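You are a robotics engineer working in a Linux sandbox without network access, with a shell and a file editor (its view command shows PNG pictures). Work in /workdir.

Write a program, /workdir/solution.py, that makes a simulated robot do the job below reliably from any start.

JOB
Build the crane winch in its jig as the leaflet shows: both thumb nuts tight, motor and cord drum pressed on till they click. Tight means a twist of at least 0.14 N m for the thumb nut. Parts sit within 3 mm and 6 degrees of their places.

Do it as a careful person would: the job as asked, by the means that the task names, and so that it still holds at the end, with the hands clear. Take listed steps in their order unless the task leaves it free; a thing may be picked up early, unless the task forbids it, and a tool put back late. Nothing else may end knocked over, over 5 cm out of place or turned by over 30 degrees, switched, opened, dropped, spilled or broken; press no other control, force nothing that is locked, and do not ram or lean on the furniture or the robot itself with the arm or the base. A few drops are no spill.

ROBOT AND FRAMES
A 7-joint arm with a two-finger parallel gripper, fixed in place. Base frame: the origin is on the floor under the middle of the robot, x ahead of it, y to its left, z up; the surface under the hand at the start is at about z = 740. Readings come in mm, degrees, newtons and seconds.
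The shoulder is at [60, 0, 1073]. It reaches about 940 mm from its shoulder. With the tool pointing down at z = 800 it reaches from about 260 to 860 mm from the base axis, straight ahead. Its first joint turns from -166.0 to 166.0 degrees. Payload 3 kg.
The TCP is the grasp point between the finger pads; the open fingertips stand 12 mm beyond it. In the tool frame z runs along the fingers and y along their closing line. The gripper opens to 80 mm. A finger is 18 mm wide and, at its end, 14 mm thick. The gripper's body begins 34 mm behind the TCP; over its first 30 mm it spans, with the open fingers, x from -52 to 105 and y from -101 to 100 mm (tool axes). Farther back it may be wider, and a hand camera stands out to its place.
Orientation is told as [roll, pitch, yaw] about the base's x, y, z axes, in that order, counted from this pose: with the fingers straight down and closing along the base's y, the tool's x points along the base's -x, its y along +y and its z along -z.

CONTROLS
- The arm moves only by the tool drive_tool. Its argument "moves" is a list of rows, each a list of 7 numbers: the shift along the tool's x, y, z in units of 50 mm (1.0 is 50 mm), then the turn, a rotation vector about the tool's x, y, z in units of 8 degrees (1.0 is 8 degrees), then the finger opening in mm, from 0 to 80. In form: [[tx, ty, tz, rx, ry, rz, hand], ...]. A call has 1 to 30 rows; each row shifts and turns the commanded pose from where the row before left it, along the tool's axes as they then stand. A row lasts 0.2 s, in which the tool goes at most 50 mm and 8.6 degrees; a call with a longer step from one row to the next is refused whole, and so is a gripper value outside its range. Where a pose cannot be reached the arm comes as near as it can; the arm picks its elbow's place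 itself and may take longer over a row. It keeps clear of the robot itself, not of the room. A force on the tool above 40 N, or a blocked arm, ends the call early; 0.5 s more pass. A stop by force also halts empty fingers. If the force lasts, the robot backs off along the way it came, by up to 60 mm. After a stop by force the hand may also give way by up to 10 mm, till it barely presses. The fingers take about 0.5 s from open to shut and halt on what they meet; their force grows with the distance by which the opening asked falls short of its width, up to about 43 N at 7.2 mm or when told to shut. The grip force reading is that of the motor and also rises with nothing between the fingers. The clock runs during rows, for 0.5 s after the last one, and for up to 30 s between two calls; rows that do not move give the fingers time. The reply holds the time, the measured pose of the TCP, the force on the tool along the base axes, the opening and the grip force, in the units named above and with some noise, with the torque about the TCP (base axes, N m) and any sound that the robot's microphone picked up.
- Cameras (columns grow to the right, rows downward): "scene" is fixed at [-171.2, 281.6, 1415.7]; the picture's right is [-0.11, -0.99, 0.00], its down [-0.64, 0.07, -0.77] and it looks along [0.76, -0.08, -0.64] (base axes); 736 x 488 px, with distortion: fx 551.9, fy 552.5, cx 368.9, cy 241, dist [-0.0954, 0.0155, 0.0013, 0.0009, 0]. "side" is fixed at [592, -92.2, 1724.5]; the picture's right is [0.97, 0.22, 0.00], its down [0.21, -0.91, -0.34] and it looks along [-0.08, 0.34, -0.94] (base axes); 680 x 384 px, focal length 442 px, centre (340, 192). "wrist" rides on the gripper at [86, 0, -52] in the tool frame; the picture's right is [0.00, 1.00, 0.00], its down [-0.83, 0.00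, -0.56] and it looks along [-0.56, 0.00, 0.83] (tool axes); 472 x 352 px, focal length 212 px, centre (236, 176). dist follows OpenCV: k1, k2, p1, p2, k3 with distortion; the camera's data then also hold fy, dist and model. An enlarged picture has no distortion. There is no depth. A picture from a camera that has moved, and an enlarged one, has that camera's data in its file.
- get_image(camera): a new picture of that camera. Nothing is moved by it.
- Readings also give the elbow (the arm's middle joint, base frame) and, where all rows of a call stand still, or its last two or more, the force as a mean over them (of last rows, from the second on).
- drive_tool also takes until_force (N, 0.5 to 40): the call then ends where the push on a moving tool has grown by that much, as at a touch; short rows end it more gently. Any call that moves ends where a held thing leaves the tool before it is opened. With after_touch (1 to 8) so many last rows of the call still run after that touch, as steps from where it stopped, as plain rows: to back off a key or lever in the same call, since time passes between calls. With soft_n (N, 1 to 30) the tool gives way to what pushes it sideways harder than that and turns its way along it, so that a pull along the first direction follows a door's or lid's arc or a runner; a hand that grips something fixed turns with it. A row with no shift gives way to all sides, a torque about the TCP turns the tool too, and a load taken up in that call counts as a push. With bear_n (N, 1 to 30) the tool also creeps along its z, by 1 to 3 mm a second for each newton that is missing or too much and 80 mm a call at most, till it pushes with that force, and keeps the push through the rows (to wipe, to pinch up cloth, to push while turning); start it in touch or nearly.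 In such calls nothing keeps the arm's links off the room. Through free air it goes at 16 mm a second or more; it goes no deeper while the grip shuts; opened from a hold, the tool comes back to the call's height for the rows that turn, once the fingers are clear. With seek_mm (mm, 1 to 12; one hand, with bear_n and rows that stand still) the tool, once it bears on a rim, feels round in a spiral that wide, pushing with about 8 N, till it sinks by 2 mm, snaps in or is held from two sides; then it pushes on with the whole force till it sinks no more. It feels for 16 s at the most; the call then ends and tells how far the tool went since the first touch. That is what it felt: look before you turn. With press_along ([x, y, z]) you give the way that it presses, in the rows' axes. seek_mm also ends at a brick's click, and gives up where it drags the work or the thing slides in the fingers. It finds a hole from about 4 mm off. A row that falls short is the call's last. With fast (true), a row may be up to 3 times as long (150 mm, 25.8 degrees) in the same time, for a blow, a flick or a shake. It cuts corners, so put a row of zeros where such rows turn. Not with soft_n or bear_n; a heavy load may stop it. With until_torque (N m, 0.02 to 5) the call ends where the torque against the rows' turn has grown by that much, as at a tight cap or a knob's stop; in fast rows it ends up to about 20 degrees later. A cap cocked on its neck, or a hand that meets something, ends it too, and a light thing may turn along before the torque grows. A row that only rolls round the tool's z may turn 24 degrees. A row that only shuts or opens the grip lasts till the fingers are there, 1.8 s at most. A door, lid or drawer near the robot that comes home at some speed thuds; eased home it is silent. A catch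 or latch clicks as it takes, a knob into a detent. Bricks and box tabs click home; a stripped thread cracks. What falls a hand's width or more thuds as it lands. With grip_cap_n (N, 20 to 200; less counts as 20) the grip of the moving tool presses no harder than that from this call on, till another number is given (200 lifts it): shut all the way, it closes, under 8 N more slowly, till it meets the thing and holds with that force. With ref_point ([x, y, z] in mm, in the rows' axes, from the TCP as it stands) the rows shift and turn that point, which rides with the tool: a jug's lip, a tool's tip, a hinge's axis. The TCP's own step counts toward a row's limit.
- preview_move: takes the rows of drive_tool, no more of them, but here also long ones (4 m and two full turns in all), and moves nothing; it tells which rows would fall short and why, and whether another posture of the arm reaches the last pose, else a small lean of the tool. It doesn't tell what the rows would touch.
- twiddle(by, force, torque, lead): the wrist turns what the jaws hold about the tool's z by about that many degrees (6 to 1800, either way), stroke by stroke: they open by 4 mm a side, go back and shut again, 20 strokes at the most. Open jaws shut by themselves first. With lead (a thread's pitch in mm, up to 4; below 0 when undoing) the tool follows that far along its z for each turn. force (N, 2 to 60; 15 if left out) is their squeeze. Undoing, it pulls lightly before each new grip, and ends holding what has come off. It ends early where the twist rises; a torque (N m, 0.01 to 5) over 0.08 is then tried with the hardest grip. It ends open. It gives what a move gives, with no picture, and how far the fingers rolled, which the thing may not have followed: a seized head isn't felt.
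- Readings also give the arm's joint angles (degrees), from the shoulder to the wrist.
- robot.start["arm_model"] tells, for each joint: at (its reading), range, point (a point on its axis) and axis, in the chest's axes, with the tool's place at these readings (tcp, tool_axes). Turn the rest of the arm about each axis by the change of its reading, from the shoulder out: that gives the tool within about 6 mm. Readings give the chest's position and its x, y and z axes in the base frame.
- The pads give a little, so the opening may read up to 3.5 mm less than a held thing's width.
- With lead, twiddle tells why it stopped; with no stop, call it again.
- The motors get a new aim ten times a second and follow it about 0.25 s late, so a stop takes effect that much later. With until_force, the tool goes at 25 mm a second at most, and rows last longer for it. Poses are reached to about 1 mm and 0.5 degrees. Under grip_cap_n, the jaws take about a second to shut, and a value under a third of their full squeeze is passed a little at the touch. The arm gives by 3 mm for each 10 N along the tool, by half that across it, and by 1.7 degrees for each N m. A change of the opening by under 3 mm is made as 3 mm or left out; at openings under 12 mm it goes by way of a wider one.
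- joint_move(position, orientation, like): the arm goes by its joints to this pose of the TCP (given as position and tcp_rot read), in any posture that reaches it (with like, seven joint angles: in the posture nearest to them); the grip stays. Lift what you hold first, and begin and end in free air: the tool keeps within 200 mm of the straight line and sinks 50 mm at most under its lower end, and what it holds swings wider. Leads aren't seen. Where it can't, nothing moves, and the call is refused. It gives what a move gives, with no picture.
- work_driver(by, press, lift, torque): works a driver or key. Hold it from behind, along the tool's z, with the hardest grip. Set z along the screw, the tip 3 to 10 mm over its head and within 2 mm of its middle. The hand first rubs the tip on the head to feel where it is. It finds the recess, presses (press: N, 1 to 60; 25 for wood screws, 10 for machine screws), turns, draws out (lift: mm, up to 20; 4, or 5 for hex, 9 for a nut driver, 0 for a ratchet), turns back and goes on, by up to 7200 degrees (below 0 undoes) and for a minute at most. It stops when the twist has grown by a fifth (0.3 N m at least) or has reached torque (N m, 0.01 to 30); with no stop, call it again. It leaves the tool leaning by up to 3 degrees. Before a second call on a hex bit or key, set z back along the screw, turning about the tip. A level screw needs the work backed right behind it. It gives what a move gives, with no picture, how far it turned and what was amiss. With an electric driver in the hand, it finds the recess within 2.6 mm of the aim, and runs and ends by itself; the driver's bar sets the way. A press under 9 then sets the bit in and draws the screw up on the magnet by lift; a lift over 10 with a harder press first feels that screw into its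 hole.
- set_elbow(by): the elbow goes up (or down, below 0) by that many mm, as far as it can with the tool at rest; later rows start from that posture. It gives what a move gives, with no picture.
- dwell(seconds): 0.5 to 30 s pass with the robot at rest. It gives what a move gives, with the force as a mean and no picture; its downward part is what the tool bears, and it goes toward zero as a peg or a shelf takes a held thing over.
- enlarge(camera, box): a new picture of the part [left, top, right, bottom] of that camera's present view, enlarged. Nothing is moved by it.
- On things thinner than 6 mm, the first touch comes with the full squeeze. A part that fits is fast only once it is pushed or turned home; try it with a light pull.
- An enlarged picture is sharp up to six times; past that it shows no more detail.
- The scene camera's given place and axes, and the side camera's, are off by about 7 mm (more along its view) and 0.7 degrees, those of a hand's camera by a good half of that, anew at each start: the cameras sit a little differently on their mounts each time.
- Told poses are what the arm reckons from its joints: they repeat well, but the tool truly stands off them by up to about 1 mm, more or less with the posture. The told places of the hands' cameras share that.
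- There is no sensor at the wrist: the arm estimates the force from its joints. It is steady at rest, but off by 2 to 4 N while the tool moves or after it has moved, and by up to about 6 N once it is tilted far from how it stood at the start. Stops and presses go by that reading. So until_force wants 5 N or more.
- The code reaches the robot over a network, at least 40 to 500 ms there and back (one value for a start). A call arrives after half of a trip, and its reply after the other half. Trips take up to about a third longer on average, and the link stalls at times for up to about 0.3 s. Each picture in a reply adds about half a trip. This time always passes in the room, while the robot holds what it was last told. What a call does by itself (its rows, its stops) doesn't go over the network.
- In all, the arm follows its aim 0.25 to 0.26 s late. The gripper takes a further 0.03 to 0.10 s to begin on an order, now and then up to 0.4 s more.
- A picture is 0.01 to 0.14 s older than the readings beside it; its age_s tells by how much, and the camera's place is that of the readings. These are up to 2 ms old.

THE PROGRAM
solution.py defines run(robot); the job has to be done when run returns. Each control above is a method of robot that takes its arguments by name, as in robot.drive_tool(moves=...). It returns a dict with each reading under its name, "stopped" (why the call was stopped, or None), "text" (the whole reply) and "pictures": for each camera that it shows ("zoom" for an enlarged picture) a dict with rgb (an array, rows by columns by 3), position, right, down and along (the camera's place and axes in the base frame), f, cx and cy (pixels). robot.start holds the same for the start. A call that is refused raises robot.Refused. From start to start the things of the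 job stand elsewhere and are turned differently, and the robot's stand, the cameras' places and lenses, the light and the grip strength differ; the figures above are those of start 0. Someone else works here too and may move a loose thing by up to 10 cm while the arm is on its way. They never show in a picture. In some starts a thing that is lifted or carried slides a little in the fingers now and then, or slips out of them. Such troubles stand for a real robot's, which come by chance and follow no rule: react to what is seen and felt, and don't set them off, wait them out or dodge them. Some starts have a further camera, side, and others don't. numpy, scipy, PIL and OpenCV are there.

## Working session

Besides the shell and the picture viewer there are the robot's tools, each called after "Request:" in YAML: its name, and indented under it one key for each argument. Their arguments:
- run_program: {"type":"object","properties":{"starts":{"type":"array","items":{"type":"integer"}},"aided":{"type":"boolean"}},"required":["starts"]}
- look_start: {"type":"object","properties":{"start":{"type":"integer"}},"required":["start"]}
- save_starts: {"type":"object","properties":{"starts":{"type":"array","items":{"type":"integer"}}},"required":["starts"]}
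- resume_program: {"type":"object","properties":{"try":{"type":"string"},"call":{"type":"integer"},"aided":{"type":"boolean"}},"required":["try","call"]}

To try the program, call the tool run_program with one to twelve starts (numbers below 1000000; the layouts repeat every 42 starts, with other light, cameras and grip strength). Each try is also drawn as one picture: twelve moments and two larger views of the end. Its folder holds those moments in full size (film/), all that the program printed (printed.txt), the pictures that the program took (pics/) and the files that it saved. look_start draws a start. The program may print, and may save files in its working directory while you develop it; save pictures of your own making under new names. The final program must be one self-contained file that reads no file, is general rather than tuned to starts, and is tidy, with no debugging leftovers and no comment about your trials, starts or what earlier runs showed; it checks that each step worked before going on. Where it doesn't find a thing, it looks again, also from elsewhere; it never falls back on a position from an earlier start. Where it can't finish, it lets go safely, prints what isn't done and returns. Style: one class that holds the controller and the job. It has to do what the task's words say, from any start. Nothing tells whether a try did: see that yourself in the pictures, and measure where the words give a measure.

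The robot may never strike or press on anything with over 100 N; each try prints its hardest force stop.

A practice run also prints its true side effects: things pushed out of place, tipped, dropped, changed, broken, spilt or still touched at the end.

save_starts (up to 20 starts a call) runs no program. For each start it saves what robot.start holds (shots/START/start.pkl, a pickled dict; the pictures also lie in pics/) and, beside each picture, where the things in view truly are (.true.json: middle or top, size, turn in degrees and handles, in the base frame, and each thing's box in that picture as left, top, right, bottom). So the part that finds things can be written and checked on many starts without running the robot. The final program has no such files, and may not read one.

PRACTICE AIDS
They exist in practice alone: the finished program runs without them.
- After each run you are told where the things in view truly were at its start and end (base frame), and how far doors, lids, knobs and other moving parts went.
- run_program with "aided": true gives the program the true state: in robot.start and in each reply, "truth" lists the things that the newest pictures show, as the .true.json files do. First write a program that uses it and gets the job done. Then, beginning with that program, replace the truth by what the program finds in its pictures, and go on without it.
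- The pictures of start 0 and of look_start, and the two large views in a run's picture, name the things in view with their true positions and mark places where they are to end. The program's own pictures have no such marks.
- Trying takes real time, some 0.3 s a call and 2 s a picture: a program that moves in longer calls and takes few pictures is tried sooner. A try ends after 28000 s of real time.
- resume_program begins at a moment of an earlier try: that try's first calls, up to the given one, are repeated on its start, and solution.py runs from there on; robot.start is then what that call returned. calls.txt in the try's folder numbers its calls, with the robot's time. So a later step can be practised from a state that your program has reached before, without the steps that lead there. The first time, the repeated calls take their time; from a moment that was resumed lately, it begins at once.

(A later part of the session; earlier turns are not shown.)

Request:
run_program:
  starts: [0,1,2,3,4,6,11,12,14,15,17,19]
  aided: true

```text
start 0: the program ran to its end; ended at 13 s after 10 calls; force stops 0; side effects: none; picture: runs/008_start0/film.png
truly, at the start (base frame, mm): winch case middle [340.0, 385.0, 763.0], turned 116.0 degrees; long shaft middle [783.0, 181.0, 775.0], turned 134.0 degrees; red gear middle [799.0, 93.0, 756.0], turned 134.0 degrees; green gear middle [844.0, 46.0, 756.0], turned 134.0 degrees; white gear middle [754.0, 140.0, 756.0], turned 134.0 degrees; bridge plate middle [484.0, 154.0, 746.0], turned -24.0 degrees; spacer middle [459.0, 289.0, 744.0], turned -106.0 degrees; thumb nut middle [523.0, 337.0, 747.0], turned -116.0 degrees; thumb nut middle [394.0, 102.0, 747.0], turned -180.0 degrees; winch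 motor middle [880.0, 76.0, 766.0], turned -46.0 degrees; cord drum middle [504.0, 5.0, 752.0], turned 17.0 degrees
truly, at the end (base frame, mm): winch case middle [340.0, 385.0, 763.0], turned 116.0 degrees; long shaft middle [783.0, 181.0, 775.0], turned 134.0 degrees; red gear middle [799.0, 93.0, 756.0], turned 134.0 degrees; green gear middle [844.0, 46.0, 756.0], turned 134.0 degrees; white gear middle [754.0, 140.0, 756.0], turned 134.0 degrees; bridge plate middle [484.0, 154.0, 746.0], turned -24.0 degrees; spacer middle [459.0, 289.0, 744.0], turned -106.0 degrees; thumb nut middle [523.0, 337.0, 747.0], turned -116.0 degrees; thumb nut middle [394.0, 102.0, 747.0], turned -180.0 degrees; winch motor middle [880.0, 76.0, 766.0], turned -46.0 degrees; cord drum middle [504.0, 5.0, 752.0], turned 17.0 degrees; gear stand middle [813.0, 106.0, 749.0], turned -46.0 degrees
[492.40845549 300.32352233 740.        ] 34.78139557274346
go [ 388.5  228.2 1020. ] e [-0.4 -0.3 -0.4] [0.  0.1 0.2] None [-1.7, -1.2, 1.2] [26.8, -22.2, 7.9, 149.8, 3.9, 52.5, -3.3]
go [ 252.   328.6 1000. ] e [-0.6 -0.1 -0.3] [0. 0. 0.] None [-0.8, -0.3, 3.0] [39.4, -25.3, 20.8, 154.4, 11.4, 50.1, 6.0]
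go [ 520.7   59.9 1000. ] e [-0.5 -0.1 -0.3] [0. 0. 0.] None [-0.7, -1.0, 2.0] [16.8, -8.9, -9.3, 140.1, -1.9, 48.8, -36.2]
taken
[-0.1  0.1  0. ] [-86.62  -0.21  51.4 ]
[-0.1  0.1  0. ] [-86.62  -0.21  51.4 ]

start 1: the program ran to its end; ended at 10 s after 10 calls; force stops 0; side effects: none; picture: runs/008_start1/film.png
truly, at the start (base frame, mm): winch case middle [623.0, 72.0, 763.0], turned 4.0 degrees; long shaft middle [516.0, -389.0, 775.0], turned 82.0 degrees; red gear middle [456.0, -456.0, 756.0], turned 82.0 degrees; green gear middle [446.0, -520.0, 756.0], turned 82.0 degrees; white gear middle [465.0, -392.0, 756.0], turned 82.0 degrees; bridge plate middle [445.0, 153.0, 746.0], turned -105.0 degrees; spacer middle [290.0, 12.0, 744.0], turned 18.0 degrees; thumb nut middle [519.0, -46.0, 747.0], turned -49.0 degrees; thumb nut middle [310.0, -136.0, 747.0], turned -34.0 degrees; winch motor middle [492.0, -530.0, 766.0], turned -98.0 degrees; cord drum middle [330.0, -399.0, 752.0], turned -61.0 degrees; gear stand middle [475.0, -459.0, 749.0], turned -98.0 degrees; leaflet middle [719.0, -289.0, 873.0], turned -93.0 degrees
truly, at the end (base frame, mm): winch case middle [623.0, 72.0, 763.0], turned 4.0 degrees; long shaft middle [516.0, -389.0, 775.0], turned 82.0 degrees; short shaft middle [509.0, -434.0, 763.0], turned 82.0 degrees; short shaft middle [503.0, -478.0, 763.0], turned 82.0 degrees; red gear middle [456.0, -456.0, 756.0], turned 82.0 degrees; green gear middle [446.0, -520.0, 756.0], turned 82.0 degrees; white gear middle [465.0, -392.0, 756.0], turned 82.0 degrees; bridge plate middle [445.0, 153.0, 746.0], turned -105.0 degrees; spacer middle [290.0, 12.0, 744.0], turned 18.0 degrees; thumb nut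 middle [519.0, -46.0, 747.0], turned -49.0 degrees; thumb nut middle [310.0, -136.0, 747.0], turned -34.0 degrees; winch motor middle [492.0, -530.0, 766.0], turned -98.0 degrees; cord drum middle [330.0, -399.0, 752.0], turned -61.0 degrees; leaflet middle [719.0, -289.0, 873.0], turned -93.0 degrees; gear stand middle [475.0, -459.0, 749.0], turned -98.0 degrees
[457.39548823  18.24498151 740.        ] 2.628683279901862
go [ 459.6   18.3 1020. ] e [-0.3  0.5 -0.2] [-0.1 -0.  -0.2] None [-0.9, -0.6, 1.5] [22.7, -23.4, -19.8, 149.7, -9.9, 52.9, 8.0]
go [ 217.    46.5 1000. ] e [62.7 -7.5  5.2] [ -0.   -0.1 -11. ] None [0.3, -1.1, 0.2] [51.2, -81.0, -43.0, 173.9, -42.7, 85.4, 13.1]
go [ 485.7 -222.2 1000. ] e [  6.4 -54.2   5.5] [  0.1  -0.1 -11. ] None [-0.9, -1.9, -0.4] [64.9, -66.8, -79.5, 124.9, -65.1, 84.9, -23.2]
taken
[0.1 0.1 0. ] [-86.42  -0.39  50.85]
[0.1 0.1 0. ] [-86.42  -0.39  50.85]

start 2: the program ran to its end; ended at 13 s after 10 calls; force stops 0; side effects: none; picture: runs/008_start2/film.png
truly, at the start (base frame, mm): winch case middle [522.0, 489.0, 763.0], turned -148.0 degrees; long shaft middle [818.0, 184.0, 775.0], turned 122.0 degrees; red gear middle [815.0, 94.0, 756.0], turned 122.0 degrees; green gear middle [850.0, 39.0, 756.0], turned 122.0 degrees; white gear middle [781.0, 149.0, 756.0], turned 122.0 degrees; bridge plate middle [332.0, 398.0, 746.0], turned -89.0 degrees; spacer middle [613.0, 397.0, 744.0], turned -62.0 degrees; thumb nut middle [687.0, 353.0, 747.0], turned -75.0 degrees; thumb nut middle [735.0, 305.0, 747.0], turned 123.0 degrees; winch motor middle [891.0, 61.0, 766.0], turned -58.0 degrees; cord drum middle [562.0, 18.0, 752.0], turned 18.0 degrees
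truly, at the end (base frame, mm): winch case middle [522.0, 489.0, 763.0], turned -148.0 degrees; long shaft middle [818.0, 184.0, 775.0], turned 122.0 degrees; red gear middle [815.0, 94.0, 756.0], turned 122.0 degrees; green gear middle [850.0, 39.0, 756.0], turned 122.0 degrees; white gear middle [781.0, 149.0, 756.0], turned 122.0 degrees; bridge plate middle [332.0, 398.0, 746.0], turned -89.0 degrees; spacer middle [613.0, 397.0, 744.0], turned -62.0 degrees; thumb nut middle [687.0, 353.0, 747.0], turned -75.0 degrees; thumb nut middle [735.0, 305.0, 747.0], turned 123.0 degrees; winch motor middle [891.0, 61.0, 766.0], turned -58.0 degrees; cord drum middle [562.0, 18.0, 752.0], turned 18.0 degrees; gear stand middle [832.0, 104.0, 749.0], turned -58.0 degrees
[488.46836453 385.15619703 740.        ] 41.952815393006205
go [ 357.5  267.4 1020. ] e [-0.3  0.1 -0.4] [0. 0. 0.] None [0.3, -0.2, -0.7] [33.4, -22.3, 8.6, 149.8, 4.1, 52.3, -3.2]
go [ 248.1  413.4 1000. ] e [-0.8 -0.2 -0.3] [ 0.   0.1 -0.2] None [1.3, -1.8, 0.3] [41.6, -11.5, 23.8, 141.8, 6.3, 49.0, 16.1]
go [ 516.8  144.7 1000. ] e [-0.6 -0.   0.1] [-0.  -0.1 -0. ] None [0.4, 0.1, -0.8] [21.1, -6.5, -3.5, 137.5, -0.6, 48.9, -26.9]
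taken
[0.  0.1 0. ] [-8.597e+01 -2.000e-02  5.115e+01]
[0.  0.1 0. ] [-8.597e+01 -2.000e-02  5.115e+01]

start 3: the program ran to its end; ended at 15 s after 10 calls; force stops 0; side effects: none; picture: runs/008_start3/film.png
truly, at the start (base frame, mm): winch case middle [15.0, 569.0, 763.0], turned -143.0 degrees; long shaft middle [457.0, 493.0, 775.0], turned -152.0 degrees; red gear middle [547.0, 483.0, 756.0], turned -152.0 degrees; green gear middle [604.0, 514.0, 756.0], turned -152.0 degrees; white gear middle [489.0, 453.0, 756.0], turned -152.0 degrees; bridge plate middle [333.0, 384.0, 746.0], turned -155.0 degrees; spacer middle [123.0, 350.0, 744.0], turned 141.0 degrees; thumb nut middle [133.0, 613.0, 747.0], turned 167.0 degrees; thumb nut middle [139.0, 572.0, 747.0], turned -114.0 degrees; winch motor middle [585.0, 557.0, 766.0], turned 28.0 degrees; cord drum middle [491.0, 306.0, 752.0], turned 165.0 degrees; centre column middle [-250.0, 517.0, 801.0], turned 0.0 degrees
truly, at the end (base frame, mm): winch case middle [15.0, 569.0, 763.0], turned -143.0 degrees; long shaft middle [457.0, 493.0, 775.0], turned -152.0 degrees; red gear middle [547.0, 483.0, 756.0], turned -152.0 degrees; green gear middle [604.0, 514.0, 756.0], turned -152.0 degrees; white gear middle [489.0, 453.0, 756.0], turned -152.0 degrees; bridge plate middle [333.0, 384.0, 746.0], turned -155.0 degrees; spacer middle [123.0, 350.0, 744.0], turned 141.0 degrees; thumb nut middle [133.0, 613.0, 747.0], turned 167.0 degrees; thumb nut middle [139.0, 572.0, 747.0], turned -114.0 degrees; winch motor middle [585.0, 557.0, 766.0], turned 28.0 degrees; cord drum middle [491.0, 306.0, 752.0], turned 165.0 degrees; gear stand middle [537.0, 501.0, 749.0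], turned 28.0 degrees
[382.7853411  457.35846363 740.        ] 54.78708357660436
go [ 290.6  326.8 1020. ] e [-0.4 -0.6  0. ] [-0.1  0.1 -0.2] None [-1.6, -0.2, -0.9] [69.5, -22.8, -14.6, 149.7, -7.1, 52.7, 5.7]
go [ 192.8  307.4 1000. ] e [-0.4 -0.1 -0.2] [0.1 0.1 0.1] None [-0.2, -0.4, -1.9] [79.5, -34.2, -13.7, 161.9, -9.5, 51.9, -16.0]
go [ 572.8  307.4 1000. ] e [-0.5 -0.5  0.3] [0.1 0.1 0. ] None [0.0, -1.1, -1.9] [67.4, 15.8, -38.8, 112.8, 12.2, 55.4, -67.4]
taken
[-0.1  0.1  0. ] [-86.71   0.19  50.95]
[-0.1  0.1  0. ] [-86.71   0.19  50.95]

start 4: the program ran to its end; ended at 11 s after 10 calls; force stops 0; side effects: none; picture: runs/008_start4/film.png
truly, at the start (base frame, mm): winch case middle [658.0, 283.0, 763.0], turned 139.0 degrees; long shaft middle [739.0, 54.0, 775.0], turned 113.0 degrees; red gear middle [722.0, -35.0, 756.0], turned 113.0 degrees; green gear middle [747.0, -94.0, 756.0], turned 113.0 degrees; white gear middle [697.0, 25.0, 756.0], turned 113.0 degrees; bridge plate middle [424.0, 437.0, 746.0], turned -148.0 degrees; spacer middle [817.0, 115.0, 744.0], turned -101.0 degrees; thumb nut middle [452.0, 130.0, 747.0], turned -60.0 degrees; thumb nut middle [458.0, 310.0, 747.0], turned 60.0 degrees; winch motor middle [792.0, -79.0, 766.0], turned -67.0 degrees; cord drum middle [547.0, -3.0, 752.0], turned 100.0 degrees
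truly, at the end (base frame, mm): winch case middle [658.0, 283.0, 763.0], turned 139.0 degrees; long shaft middle [739.0, 54.0, 775.0], turned 113.0 degrees; short shaft middle [756.0, 13.0, 763.0], turned 113.0 degrees; short shaft middle [774.0, -29.0, 763.0], turned 113.0 degrees; red gear middle [722.0, -35.0, 756.0], turned 113.0 degrees; green gear middle [747.0, -94.0, 756.0], turned 113.0 degrees; white gear middle [697.0, 25.0, 756.0], turned 113.0 degrees; bridge plate middle [424.0, 437.0, 746.0], turned -148.0 degrees; spacer middle [817.0, 115.0, 744.0], turned -101.0 degrees; thumb nut middle [452.0, 130.0, 747.0], turned -60.0 degrees; thumb nut middle [458.0, 310.0, 747.0], turned 60.0 degrees; winch motor middle [792.0, -79.0, 766.0], turned -67.0 degrees; cord drum middle [547.0, -3.0, 752.0], turned 100.0 degrees; gear stand middle [740.0, -27.0, 749.0], turned -67.0 degrees; leaflet middle [803.0, 393.0, 873.0], turned -50.0 degrees
[496.87291171 325.40343044 740.        ] 36.68046892281888
go [ 380.8  238.9 1020. ] e [-0.7  0.1  0. ] [-0.  -0.1  0.1] None [1.3, -0.1, -0.8] [37.2, -22.2, -0.4, 150.0, -0.3, 52.2, 0.2]
go [ 256.5  353.7 1000. ] e [-0.3 -0.6  0.5] [ 0.1 -0.2  0.2] None [1.0, 1.0, -0.9] [48.0, -20.0, 13.2, 150.7, 5.8, 48.8, 11.4]
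go [ 525.2   85.  1000. ] e [-0.5 -0.1  0.2] [ 0.1 -0.1  0.2] None [0.9, 1.5, -0.3] [28.7, -8.0, -18.2, 138.7, -3.2, 48.8, -32.5]
taken
[-0.1  0.1 -0.1] [-86.23  -0.12  51.5 ]
[-0.1  0.1  0. ] [-86.23  -0.12  51.4 ]

start 6: the program ran to its end; ended at 11 s after 10 calls; force stops 0; side effects: none; picture: runs/008_start6/film.png
truly, at the start (base frame, mm): winch case middle [484.0, 501.0, 763.0], turned -86.0 degrees; long shaft middle [788.0, 165.0, 775.0], turned 140.0 degrees; red gear middle [814.0, 79.0, 756.0], turned 140.0 degrees; green gear middle [864.0, 37.0, 756.0], turned 140.0 degrees; white gear middle [764.0, 120.0, 756.0], turned 140.0 degrees; bridge plate middle [384.0, 237.0, 746.0], turned 110.0 degrees; spacer middle [556.0, 195.0, 744.0], turned 146.0 degrees; thumb nut middle [477.0, 117.0, 747.0], turned 95.0 degrees; thumb nut middle [746.0, 34.0, 747.0], turned 11.0 degrees; winch motor middle [897.0, 72.0, 766.0], turned -40.0 degrees; cord drum middle [646.0, 337.0, 752.0], turned 37.0 degrees
truly, at the end (base frame, mm): winch case middle [484.0, 501.0, 763.0], turned -86.0 degrees; long shaft middle [788.0, 165.0, 775.0], turned 140.0 degrees; red gear middle [814.0, 79.0, 756.0], turned 140.0 degrees; green gear middle [864.0, 37.0, 756.0], turned 140.0 degrees; white gear middle [764.0, 120.0, 756.0], turned 140.0 degrees; bridge plate middle [384.0, 237.0, 746.0], turned 110.0 degrees; spacer middle [556.0, 195.0, 744.0], turned 146.0 degrees; thumb nut middle [477.0, 117.0, 747.0], turned 95.0 degrees; thumb nut middle [746.0, 34.0, 747.0], turned 11.0 degrees; winch motor middle [897.0, 72.0, 766.0], turned -40.0 degrees; cord drum middle [646.0, 337.0, 752.0], turned 37.0 degrees; gear stand middle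 [827.0, 94.0, 749.0], turned -40.0 degrees; leaflet middle [849.0, 353.0, 873.0], turned -38.0 degrees
[568.1676762  318.50024047 740.        ] 32.07792685686821
go [ 398.9  212.4 1020. ] e [ 0.2  0.4 -0.1] [ 0.3 -0.1 -0.1] None [-0.3, 0.3, -2.4] [17.2, -22.8, 14.7, 149.8, 7.3, 52.4, -5.7]
go [ 327.8  346.8 1000. ] e [0.  0.2 0.3] [ 0.1 -0.1 -0.3] None [-0.3, 0.0, -2.3] [26.1, -14.8, 26.2, 144.7, 8.6, 48.8, 1.2]
go [ 596.5   78.1 1000. ] e [ 0.3 -0.1 -0.4] [ 0.2  0.1 -0.1] None [-0.1, -1.2, -2.4] [6.2, 3.8, 2.0, 125.0, 0.1, 51.3, -36.7]
taken
[-0.1  0.1  0.1] [-86.46   0.31  51.25]
[-0.1  0.1  0.1] [-86.46   0.31  51.25]

start 11: the program ran to its end; ended at 10 s after 10 calls; force stops 0; side effects: none; picture: runs/008_start11/film.png
truly, at the start (base frame, mm): winch case middle [538.0, 358.0, 763.0], turned -25.0 degrees; long shaft middle [796.0, 19.0, 775.0], turned 130.0 degrees; red gear middle [807.0, -70.0, 756.0], turned 130.0 degrees; green gear middle [849.0, -120.0, 756.0], turned 130.0 degrees; white gear middle [765.0, -21.0, 756.0], turned 130.0 degrees; bridge plate middle [505.0, 131.0, 746.0], turned -42.0 degrees; spacer middle [856.0, 61.0, 744.0], turned 109.0 degrees; thumb nut middle [458.0, 243.0, 747.0], turned 57.0 degrees; thumb nut middle [699.0, -96.0, 747.0], turned 61.0 degrees; winch motor middle [887.0, -92.0, 766.0], turned -50.0 degrees; cord drum middle [817.0, 165.0, 752.0], turned -120.0 degrees; centre column middle [330.0, 542.0, 801.0], turned -45.0 degrees; top knob middle [210.0, 443.0, 755.0], turned -45.0 degrees; collar middle [267.0, 486.0, 744.0], turned 135.0 degrees
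truly, at the end (base frame, mm): winch case middle [538.0, 358.0, 763.0], turned -25.0 degrees; long shaft middle [796.0, 19.0, 775.0], turned 130.0 degrees; red gear middle [807.0, -70.0, 756.0], turned 130.0 degrees; green gear middle [849.0, -120.0, 756.0], turned 130.0 degrees; white gear middle [765.0, -21.0, 756.0], turned 130.0 degrees; bridge plate middle [505.0, 131.0, 746.0], turned -42.0 degrees; spacer middle [856.0, 61.0, 744.0], turned 109.0 degrees; thumb nut middle [458.0, 243.0, 747.0], turned 57.0 degrees; thumb nut middle [699.0, -96.0, 747.0], turned 61.0 degrees; winch motor middle [887.0, -92.0, 766.0], turned -50.0 degrees; cord drum middle [817.0, 165.0, 752.0], turned -120.0 degrees; gear stand middle [822.0, -58.0, 749.0], turned -50.0 degrees
[734.69303545  51.68774855 740.        ] 4.38083152243872
go [ 458.8   30.6 1020. ] e [-0.6 -0.4  0.1] [-0.1 -0.  -0.3] None [-0.3, -1.8, 0.6] [26.4, -23.8, -21.8, 149.7, -10.9, 53.1, 8.8]
go [ 494.3   80.  1000. ] e [0.1 0.3 0. ] [-0.2 -0.1 -0.2] None [-0.4, -0.4, -0.3] [36.2, -14.0, -25.5, 144.0, -8.2, 49.0, -28.1]
go [ 763.  -188.7 1000. ] e [-0.4  0.4  0.3] [ 0.1 -0.1  0. ] None [-0.6, -0.4, 0.9] [7.4, 40.4, -31.9, 75.8, 21.4, 69.7, -70.7]
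taken
[0.  0.1 0. ] [-86.6    0.    51.15]
[0.  0.1 0. ] [-86.46   0.    51.15]

start 12: the program ran to its end; ended at 13 s after 10 calls; force stops 0; side effects: none; picture: runs/008_start12/film.png
truly, at the start (base frame, mm): winch case middle [23.0, 687.0, 763.0], turned 4.0 degrees; long shaft middle [343.0, 653.0, 775.0], turned 168.0 degrees; short shaft middle [387.0, 644.0, 763.0], turned 168.0 degrees; short shaft middle [431.0, 634.0, 763.0], turned 168.0 degrees; red gear middle [406.0, 589.0, 756.0], turned 168.0 degrees; green gear middle [470.0, 575.0, 756.0], turned 168.0 degrees; white gear middle [343.0, 602.0, 756.0], turned 168.0 degrees; bridge plate middle [-65.0, 425.0, 746.0], turned -94.0 degrees; spacer middle [217.0, 409.0, 744.0], turned 134.0 degrees; thumb nut middle [205.0, 708.0, 747.0], turned 122.0 degrees; thumb nut middle [261.0, 545.0, 747.0], turned 23.0 degrees; winch motor middle [483.0, 620.0, 766.0], turned -12.0 degrees; cord drum middle [343.0, 499.0, 752.0], turned 155.0 degrees; gear stand middle [410.0, 608.0, 749.0], turned -12.0 degrees
truly, at the end (base frame, mm): winch case middle [23.0, 687.0, 763.0], turned 4.0 degrees; long shaft middle [343.0, 653.0, 775.0], turned 168.0 degrees; short shaft middle [431.0, 634.0, 763.0], turned 168.0 degrees; red gear middle [406.0, 589.0, 756.0], turned 168.0 degrees; green gear middle [470.0, 575.0, 756.0], turned 168.0 degrees; white gear middle [343.0, 602.0, 756.0], turned 168.0 degrees; bridge plate middle [-65.0, 425.0, 746.0], turned -94.0 degrees; spacer middle [217.0, 409.0, 744.0], turned 134.0 degrees; thumb nut middle [205.0, 708.0, 747.0], turned 122.0 degrees; thumb nut middle [261.0, 545.0, 747.0], turned 23.0 degrees; winch motor middle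 [483.0, 620.0, 766.0], turned -12.0 degrees; cord drum middle [343.0, 499.0, 752.0], turned 155.0 degrees; gear stand middle [410.0, 608.0, 749.0], turned -12.0 degrees
[-90.28955832 559.65732531 740.        ] 105.03150025543964
go [ -43.7  386.3 1020. ] e [-0.1  0.2 -0.4] [-0.3 -0.1 -0.1] None [0.4, 0.0, 0.8] [86.6, -23.0, 18.3, 149.5, 8.7, 53.0, -6.7]
go [-280.3  409.7 1000. ] e [108.6 -10.9   9. ] [-0.   0.1  6.8] None [1.0, -0.5, 0.5] [157.2, -12.7, -36.6, 139.9, -9.6, 50.7, 30.6]
go [  99.7  409.7 1000. ] e [105.8  35.2   8.8] [-0.   0.1  6.8] None [-0.6, -1.7, -1.4] [128.3, -15.8, -55.4, 138.3, -16.3, 52.0, -12.6]
taken
[-0.2  0.   0.1] [-86.54  -0.17  51.  ]
[-0.2  0.   0.1] [-86.54  -0.17  51.  ]

start 14: the program ran to its end; ended at 12 s after 10 calls; force stops 0; side effects: none; picture: runs/008_start14/film.png
truly, at the start (base frame, mm): winch case middle [424.0, 395.0, 763.0], turned -41.0 degrees; long shaft middle [733.0, 70.0, 775.0], turned 146.0 degrees; red gear middle [767.0, -13.0, 756.0], turned 146.0 degrees; green gear middle [821.0, -49.0, 756.0], turned 146.0 degrees; white gear middle [713.0, 23.0, 756.0], turned 146.0 degrees; bridge plate middle [365.0, 233.0, 746.0], turned -82.0 degrees; spacer middle [852.0, 201.0, 744.0], turned 72.0 degrees; thumb nut middle [495.0, 137.0, 747.0], turned -2.0 degrees; thumb nut middle [546.0, -65.0, 747.0], turned -111.0 degrees; winch motor middle [850.0, -11.0, 766.0], turned -34.0 degrees; cord drum middle [555.0, 115.0, 752.0], turned -168.0 degrees; top knob middle [104.0, 479.0, 755.0], turned -45.0 degrees; leaflet middle [714.0, 428.0, 873.0], turned -33.0 degrees
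truly, at the end (base frame, mm): winch case middle [424.0, 395.0, 763.0], turned -41.0 degrees; long shaft middle [733.0, 70.0, 775.0], turned 146.0 degrees; short shaft middle [807.0, 20.0, 763.0], turned 146.0 degrees; red gear middle [767.0, -13.0, 756.0], turned 146.0 degrees; green gear middle [821.0, -49.0, 756.0], turned 146.0 degrees; white gear middle [713.0, 23.0, 756.0], turned 146.0 degrees; bridge plate middle [365.0, 233.0, 746.0], turned -82.0 degrees; spacer middle [852.0, 201.0, 744.0], turned 72.0 degrees; thumb nut middle [495.0, 137.0, 747.0], turned -2.0 degrees; thumb nut middle [546.0, -65.0, 747.0], turned -111.0 degrees; winch motor middle [850.0, -11.0, 766.0], turned -34.0 degrees; cord drum middle [555.0, 115.0, 752.0], turned -168.0 degrees; gear stand middle [778.0, 4.0, 749.0], turned -34.0 degrees; leaflet middle [714.0, 428.0, 873.0], turned -33.0 degrees
[512.53256251 298.55588436 740.        ] 33.414614143783076
go [ 393.9  220.3 1020. ] e [-0.2 -0.2 -0.4] [0.  0.  0.1] None [1.6, -0.6, 0.0] [45.7, -22.6, -12.2, 149.8, -5.9, 52.5, 4.5]
go [ 272.1  326.8 1000. ] e [ 0.2  0.4 -0.2] [ 0.1 -0.   0. ] None [1.8, -1.6, 0.5] [58.2, -22.0, -1.2, 153.1, -0.5, 48.8, 12.5]
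go [ 540.8   58.1 1000. ] e [ 0.1  0.2 -0.3] [ 0.1 -0.   0. ] None [1.0, -0.5, -0.1] [38.0, -6.4, -30.9, 136.3, -4.2, 49.2, -35.0]
taken
[0.  0.1 0. ] [-86.39   0.44  51.05]
[0.  0.1 0. ] [-86.39   0.44  51.05]

start 15: the program ran to its end; ended at 13 s after 10 calls; force stops 0; side effects: none; picture: runs/008_start15/film.png
truly, at the start (base frame, mm): winch case middle [511.0, 361.0, 763.0], turned 135.0 degrees; long shaft middle [826.0, 76.0, 775.0], turned 125.0 degrees; red gear middle [827.0, -15.0, 756.0], turned 125.0 degrees; green gear middle [865.0, -68.0, 756.0], turned 125.0 degrees; white gear middle [790.0, 39.0, 756.0], turned 125.0 degrees; bridge plate middle [476.0, 179.0, 746.0], turned 124.0 degrees; spacer middle [769.0, 259.0, 744.0], turned 91.0 degrees; thumb nut middle [559.0, 84.0, 747.0], turned 6.0 degrees; thumb nut middle [606.0, -34.0, 747.0], turned -110.0 degrees; winch motor middle [905.0, -44.0, 766.0], turned -55.0 degrees; cord drum middle [713.0, -111.0, 752.0], turned -7.0 degrees; leaflet middle [761.0, 472.0, 873.0], turned -48.0 degrees
truly, at the end (base frame, mm): winch case middle [511.0, 361.0, 763.0], turned 135.0 degrees; long shaft middle [826.0, 76.0, 775.0], turned 125.0 degrees; red gear middle [827.0, -15.0, 756.0], turned 125.0 degrees; green gear middle [865.0, -68.0, 756.0], turned 125.0 degrees; white gear middle [790.0, 39.0, 756.0], turned 125.0 degrees; bridge plate middle [476.0, 179.0, 746.0], turned 124.0 degrees; spacer middle [769.0, 259.0, 744.0], turned 91.0 degrees; thumb nut middle [559.0, 84.0, 747.0], turned 6.0 degrees; thumb nut middle [606.0, -34.0, 747.0], turned -110.0 degrees; winch motor middle [905.0, -44.0, 766.0], turned -55.0 degrees; cord drum middle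 [713.0, -111.0, 752.0], turned -7.0 degrees; gear stand middle [844.0, -3.0, 749.0], turned -55.0 degrees
[739.4232381  136.88713389 740.        ] 11.391197527504511
go [ 452.1   79.  1020. ] e [-0.3 -0.1 -0.2] [-0.1 -0.1 -0.2] None [0.9, 0.0, 0.1] [22.5, -22.5, -11.0, 149.9, -5.5, 52.3, 4.5]
go [ 499.   165.2 1000. ] e [-0.   0.7  0. ] [-0.1 -0.1 -0.1] None [-0.2, 0.6, -0.6] [31.3, -8.1, -10.5, 139.1, -2.1, 48.9, -22.6]
go [ 767.7 -103.5 1000. ] e [-0.5  0.2  0. ] [-0.1 -0.1 -0.1] None [-0.2, 0.0, -0.7] [8.0, 35.2, -21.7, 80.9, 13.4, 66.3, -60.3]
taken
[-0.1  0.   0. ] [-86.34  -0.17  50.7 ]
[-0.1  0.   0. ] [-86.34  -0.17  50.7 ]

start 17: the program ran to its end; ended at 15 s after 10 calls; force stops 0; side effects: none; picture: runs/008_start17/film.png
truly, at the start (base frame, mm): winch case middle [411.0, 543.0, 763.0], turned -33.0 degrees; long shaft middle [637.0, 135.0, 775.0], turned 143.0 degrees; short shaft middle [673.0, 108.0, 763.0], turned 143.0 degrees; short shaft middle [708.0, 81.0, 763.0], turned 143.0 degrees; red gear middle [666.0, 50.0, 756.0], turned 143.0 degrees; green gear middle [718.0, 10.0, 756.0], turned 143.0 degrees; white gear middle [614.0, 90.0, 756.0], turned 143.0 degrees; bridge plate middle [366.0, 282.0, 746.0], turned 147.0 degrees; spacer middle [673.0, 220.0, 744.0], turned 176.0 degrees; thumb nut middle [454.0, 297.0, 747.0], turned -4.0 degrees; thumb nut middle [694.0, 271.0, 747.0], turned 32.0 degrees; winch motor middle [749.0, 46.0, 766.0], turned -37.0 degrees; cord drum middle [849.0, 160.0, 752.0], turned 163.0 degrees; gear stand middle [678.0, 66.0, 749.0], turned -37.0 degrees
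truly, at the end (base frame, mm): winch case middle [411.0, 543.0, 763.0], turned -33.0 degrees; long shaft middle [637.0, 135.0, 775.0], turned 143.0 degrees; short shaft middle [673.0, 108.0, 763.0], turned 143.0 degrees; short shaft middle [708.0, 81.0, 763.0], turned 143.0 degrees; red gear middle [666.0, 50.0, 756.0], turned 143.0 degrees; green gear middle [718.0, 10.0, 756.0], turned 143.0 degrees; white gear middle [614.0, 90.0, 756.0], turned 143.0 degrees; bridge plate middle [366.0, 282.0, 746.0], turned 147.0 degrees; spacer middle [673.0, 220.0, 744.0], turned 176.0 degrees; thumb nut middle [454.0, 297.0, 747.0], turned -4.0 degrees; thumb nut middle [694.0, 271.0, 747.0], turned 32.0 degrees; winch motor middle [749.0, 46.0, 766.0], turned -37.0 degrees; cord drum middle [849.0, 160.0, 752.0], turned 163.0 degrees; gear stand middle [678.0, 66.0, 749.0], turned -37.0 degrees
[432.16743606 359.76205774 740.        ] 44.028994214735185
go [ 347.6  278.  1020. ] e [-0.4  0.3  0.1] [-0.1  0.1 -0. ] None [-1.1, -0.3, -0.3] [24.9, -23.2, 19.0, 149.6, 9.3, 52.9, -7.2]
go [ 191.8  388.  1000. ] e [0.  0.4 0.2] [-0.1 -0.1 -0.3] None [-0.4, -1.1, -0.5] [35.9, -22.2, 35.5, 149.1, 16.4, 50.5, 14.0]
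go [ 460.5  119.3 1000. ] e [-0.9 -0.  -0.2] [ 0.   0.  -0.1] None [-0.9, -0.2, -0.8] [14.0, -17.0, 2.7, 148.4, 1.1, 48.5, -29.1]
taken
[ 0.   0.1 -0.1] [-86.55  -0.58  50.9 ]
[ 0.   0.1 -0.1] [-86.55  -0.58  50.9 ]

start 19: the program ran to its end; ended at 13 s after 10 calls; force stops 0; side effects: none; picture: runs/008_start19/film.png
truly, at the start (base frame, mm): winch case middle [101.0, 567.0, 763.0], turned 160.0 degrees; long shaft middle [511.0, 517.0, 775.0], turned 156.0 degrees; red gear middle [560.0, 441.0, 756.0], turned 156.0 degrees; green gear middle [619.0, 415.0, 756.0], turned 156.0 degrees; white gear middle [500.0, 468.0, 756.0], turned 156.0 degrees; bridge plate middle [66.0, 383.0, 746.0], turned -80.0 degrees; spacer middle [497.0, 306.0, 744.0], turned -31.0 degrees; thumb nut middle [268.0, 398.0, 747.0], turned 13.0 degrees; thumb nut middle [267.0, 324.0, 747.0], turned 62.0 degrees; winch motor middle [641.0, 457.0, 766.0], turned -24.0 degrees; cord drum middle [396.0, 616.0, 752.0], turned -90.0 degrees; gear stand middle [568.0, 460.0, 749.0], turned -24.0 degrees
truly, at the end (base frame, mm): winch case middle [101.0, 567.0, 763.0], turned 160.0 degrees; long shaft middle [511.0, 517.0, 775.0], turned 156.0 degrees; short shaft middle [553.0, 499.0, 763.0], turned 156.0 degrees; short shaft middle [594.0, 481.0, 763.0], turned 156.0 degrees; red gear middle [560.0, 441.0, 756.0], turned 156.0 degrees; green gear middle [619.0, 415.0, 756.0], turned 156.0 degrees; white gear middle [500.0, 468.0, 756.0], turned 156.0 degrees; bridge plate middle [66.0, 383.0, 746.0], turned -80.0 degrees; spacer middle [497.0, 306.0, 744.0], turned -31.0 degrees; thumb nut middle [268.0, 398.0, 747.0], turned 13.0 degrees; thumb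 nut middle [267.0, 324.0, 747.0], turned 62.0 degrees; winch motor middle [641.0, 457.0, 766.0], turned -24.0 degrees; cord drum middle [396.0, 616.0, 752.0], turned -90.0 degrees; gear stand middle [568.0, 460.0, 749.0], turned -24.0 degrees; leaflet middle [345.0, 777.0, 873.0], turned -3.0 degrees
[119.95015122 525.09959151 740.        ] 83.48679332709375
go [ 105.4  397.4 1020. ] e [-0.3  0.8  0.5] [ 0.1 -0.2  0. ] None [-0.2, -0.4, -0.7] [72.7, -22.4, 10.8, 149.7, 4.9, 52.4, -3.8]
go [ -70.   375.1 1000. ] e [-0.8  0.4 -0.1] [ 0.1 -0.1 -0. ] None [0.2, -1.1, 0.5] [89.9, -21.7, 19.6, 151.7, 9.3, 49.3, 12.2]
go [ 310.   375.1 1000. ] e [0.  0.4 0.3] [ 0.1 -0.1 -0.1] None [-0.7, 0.2, -0.3] [66.8, -11.4, -10.3, 142.5, -2.8, 48.5, -31.5]
taken
[-0.2  0.   0. ] [-86.31   0.26  51.15]
[-0.2  0.   0. ] [-86.31   0.26  51.15]
```

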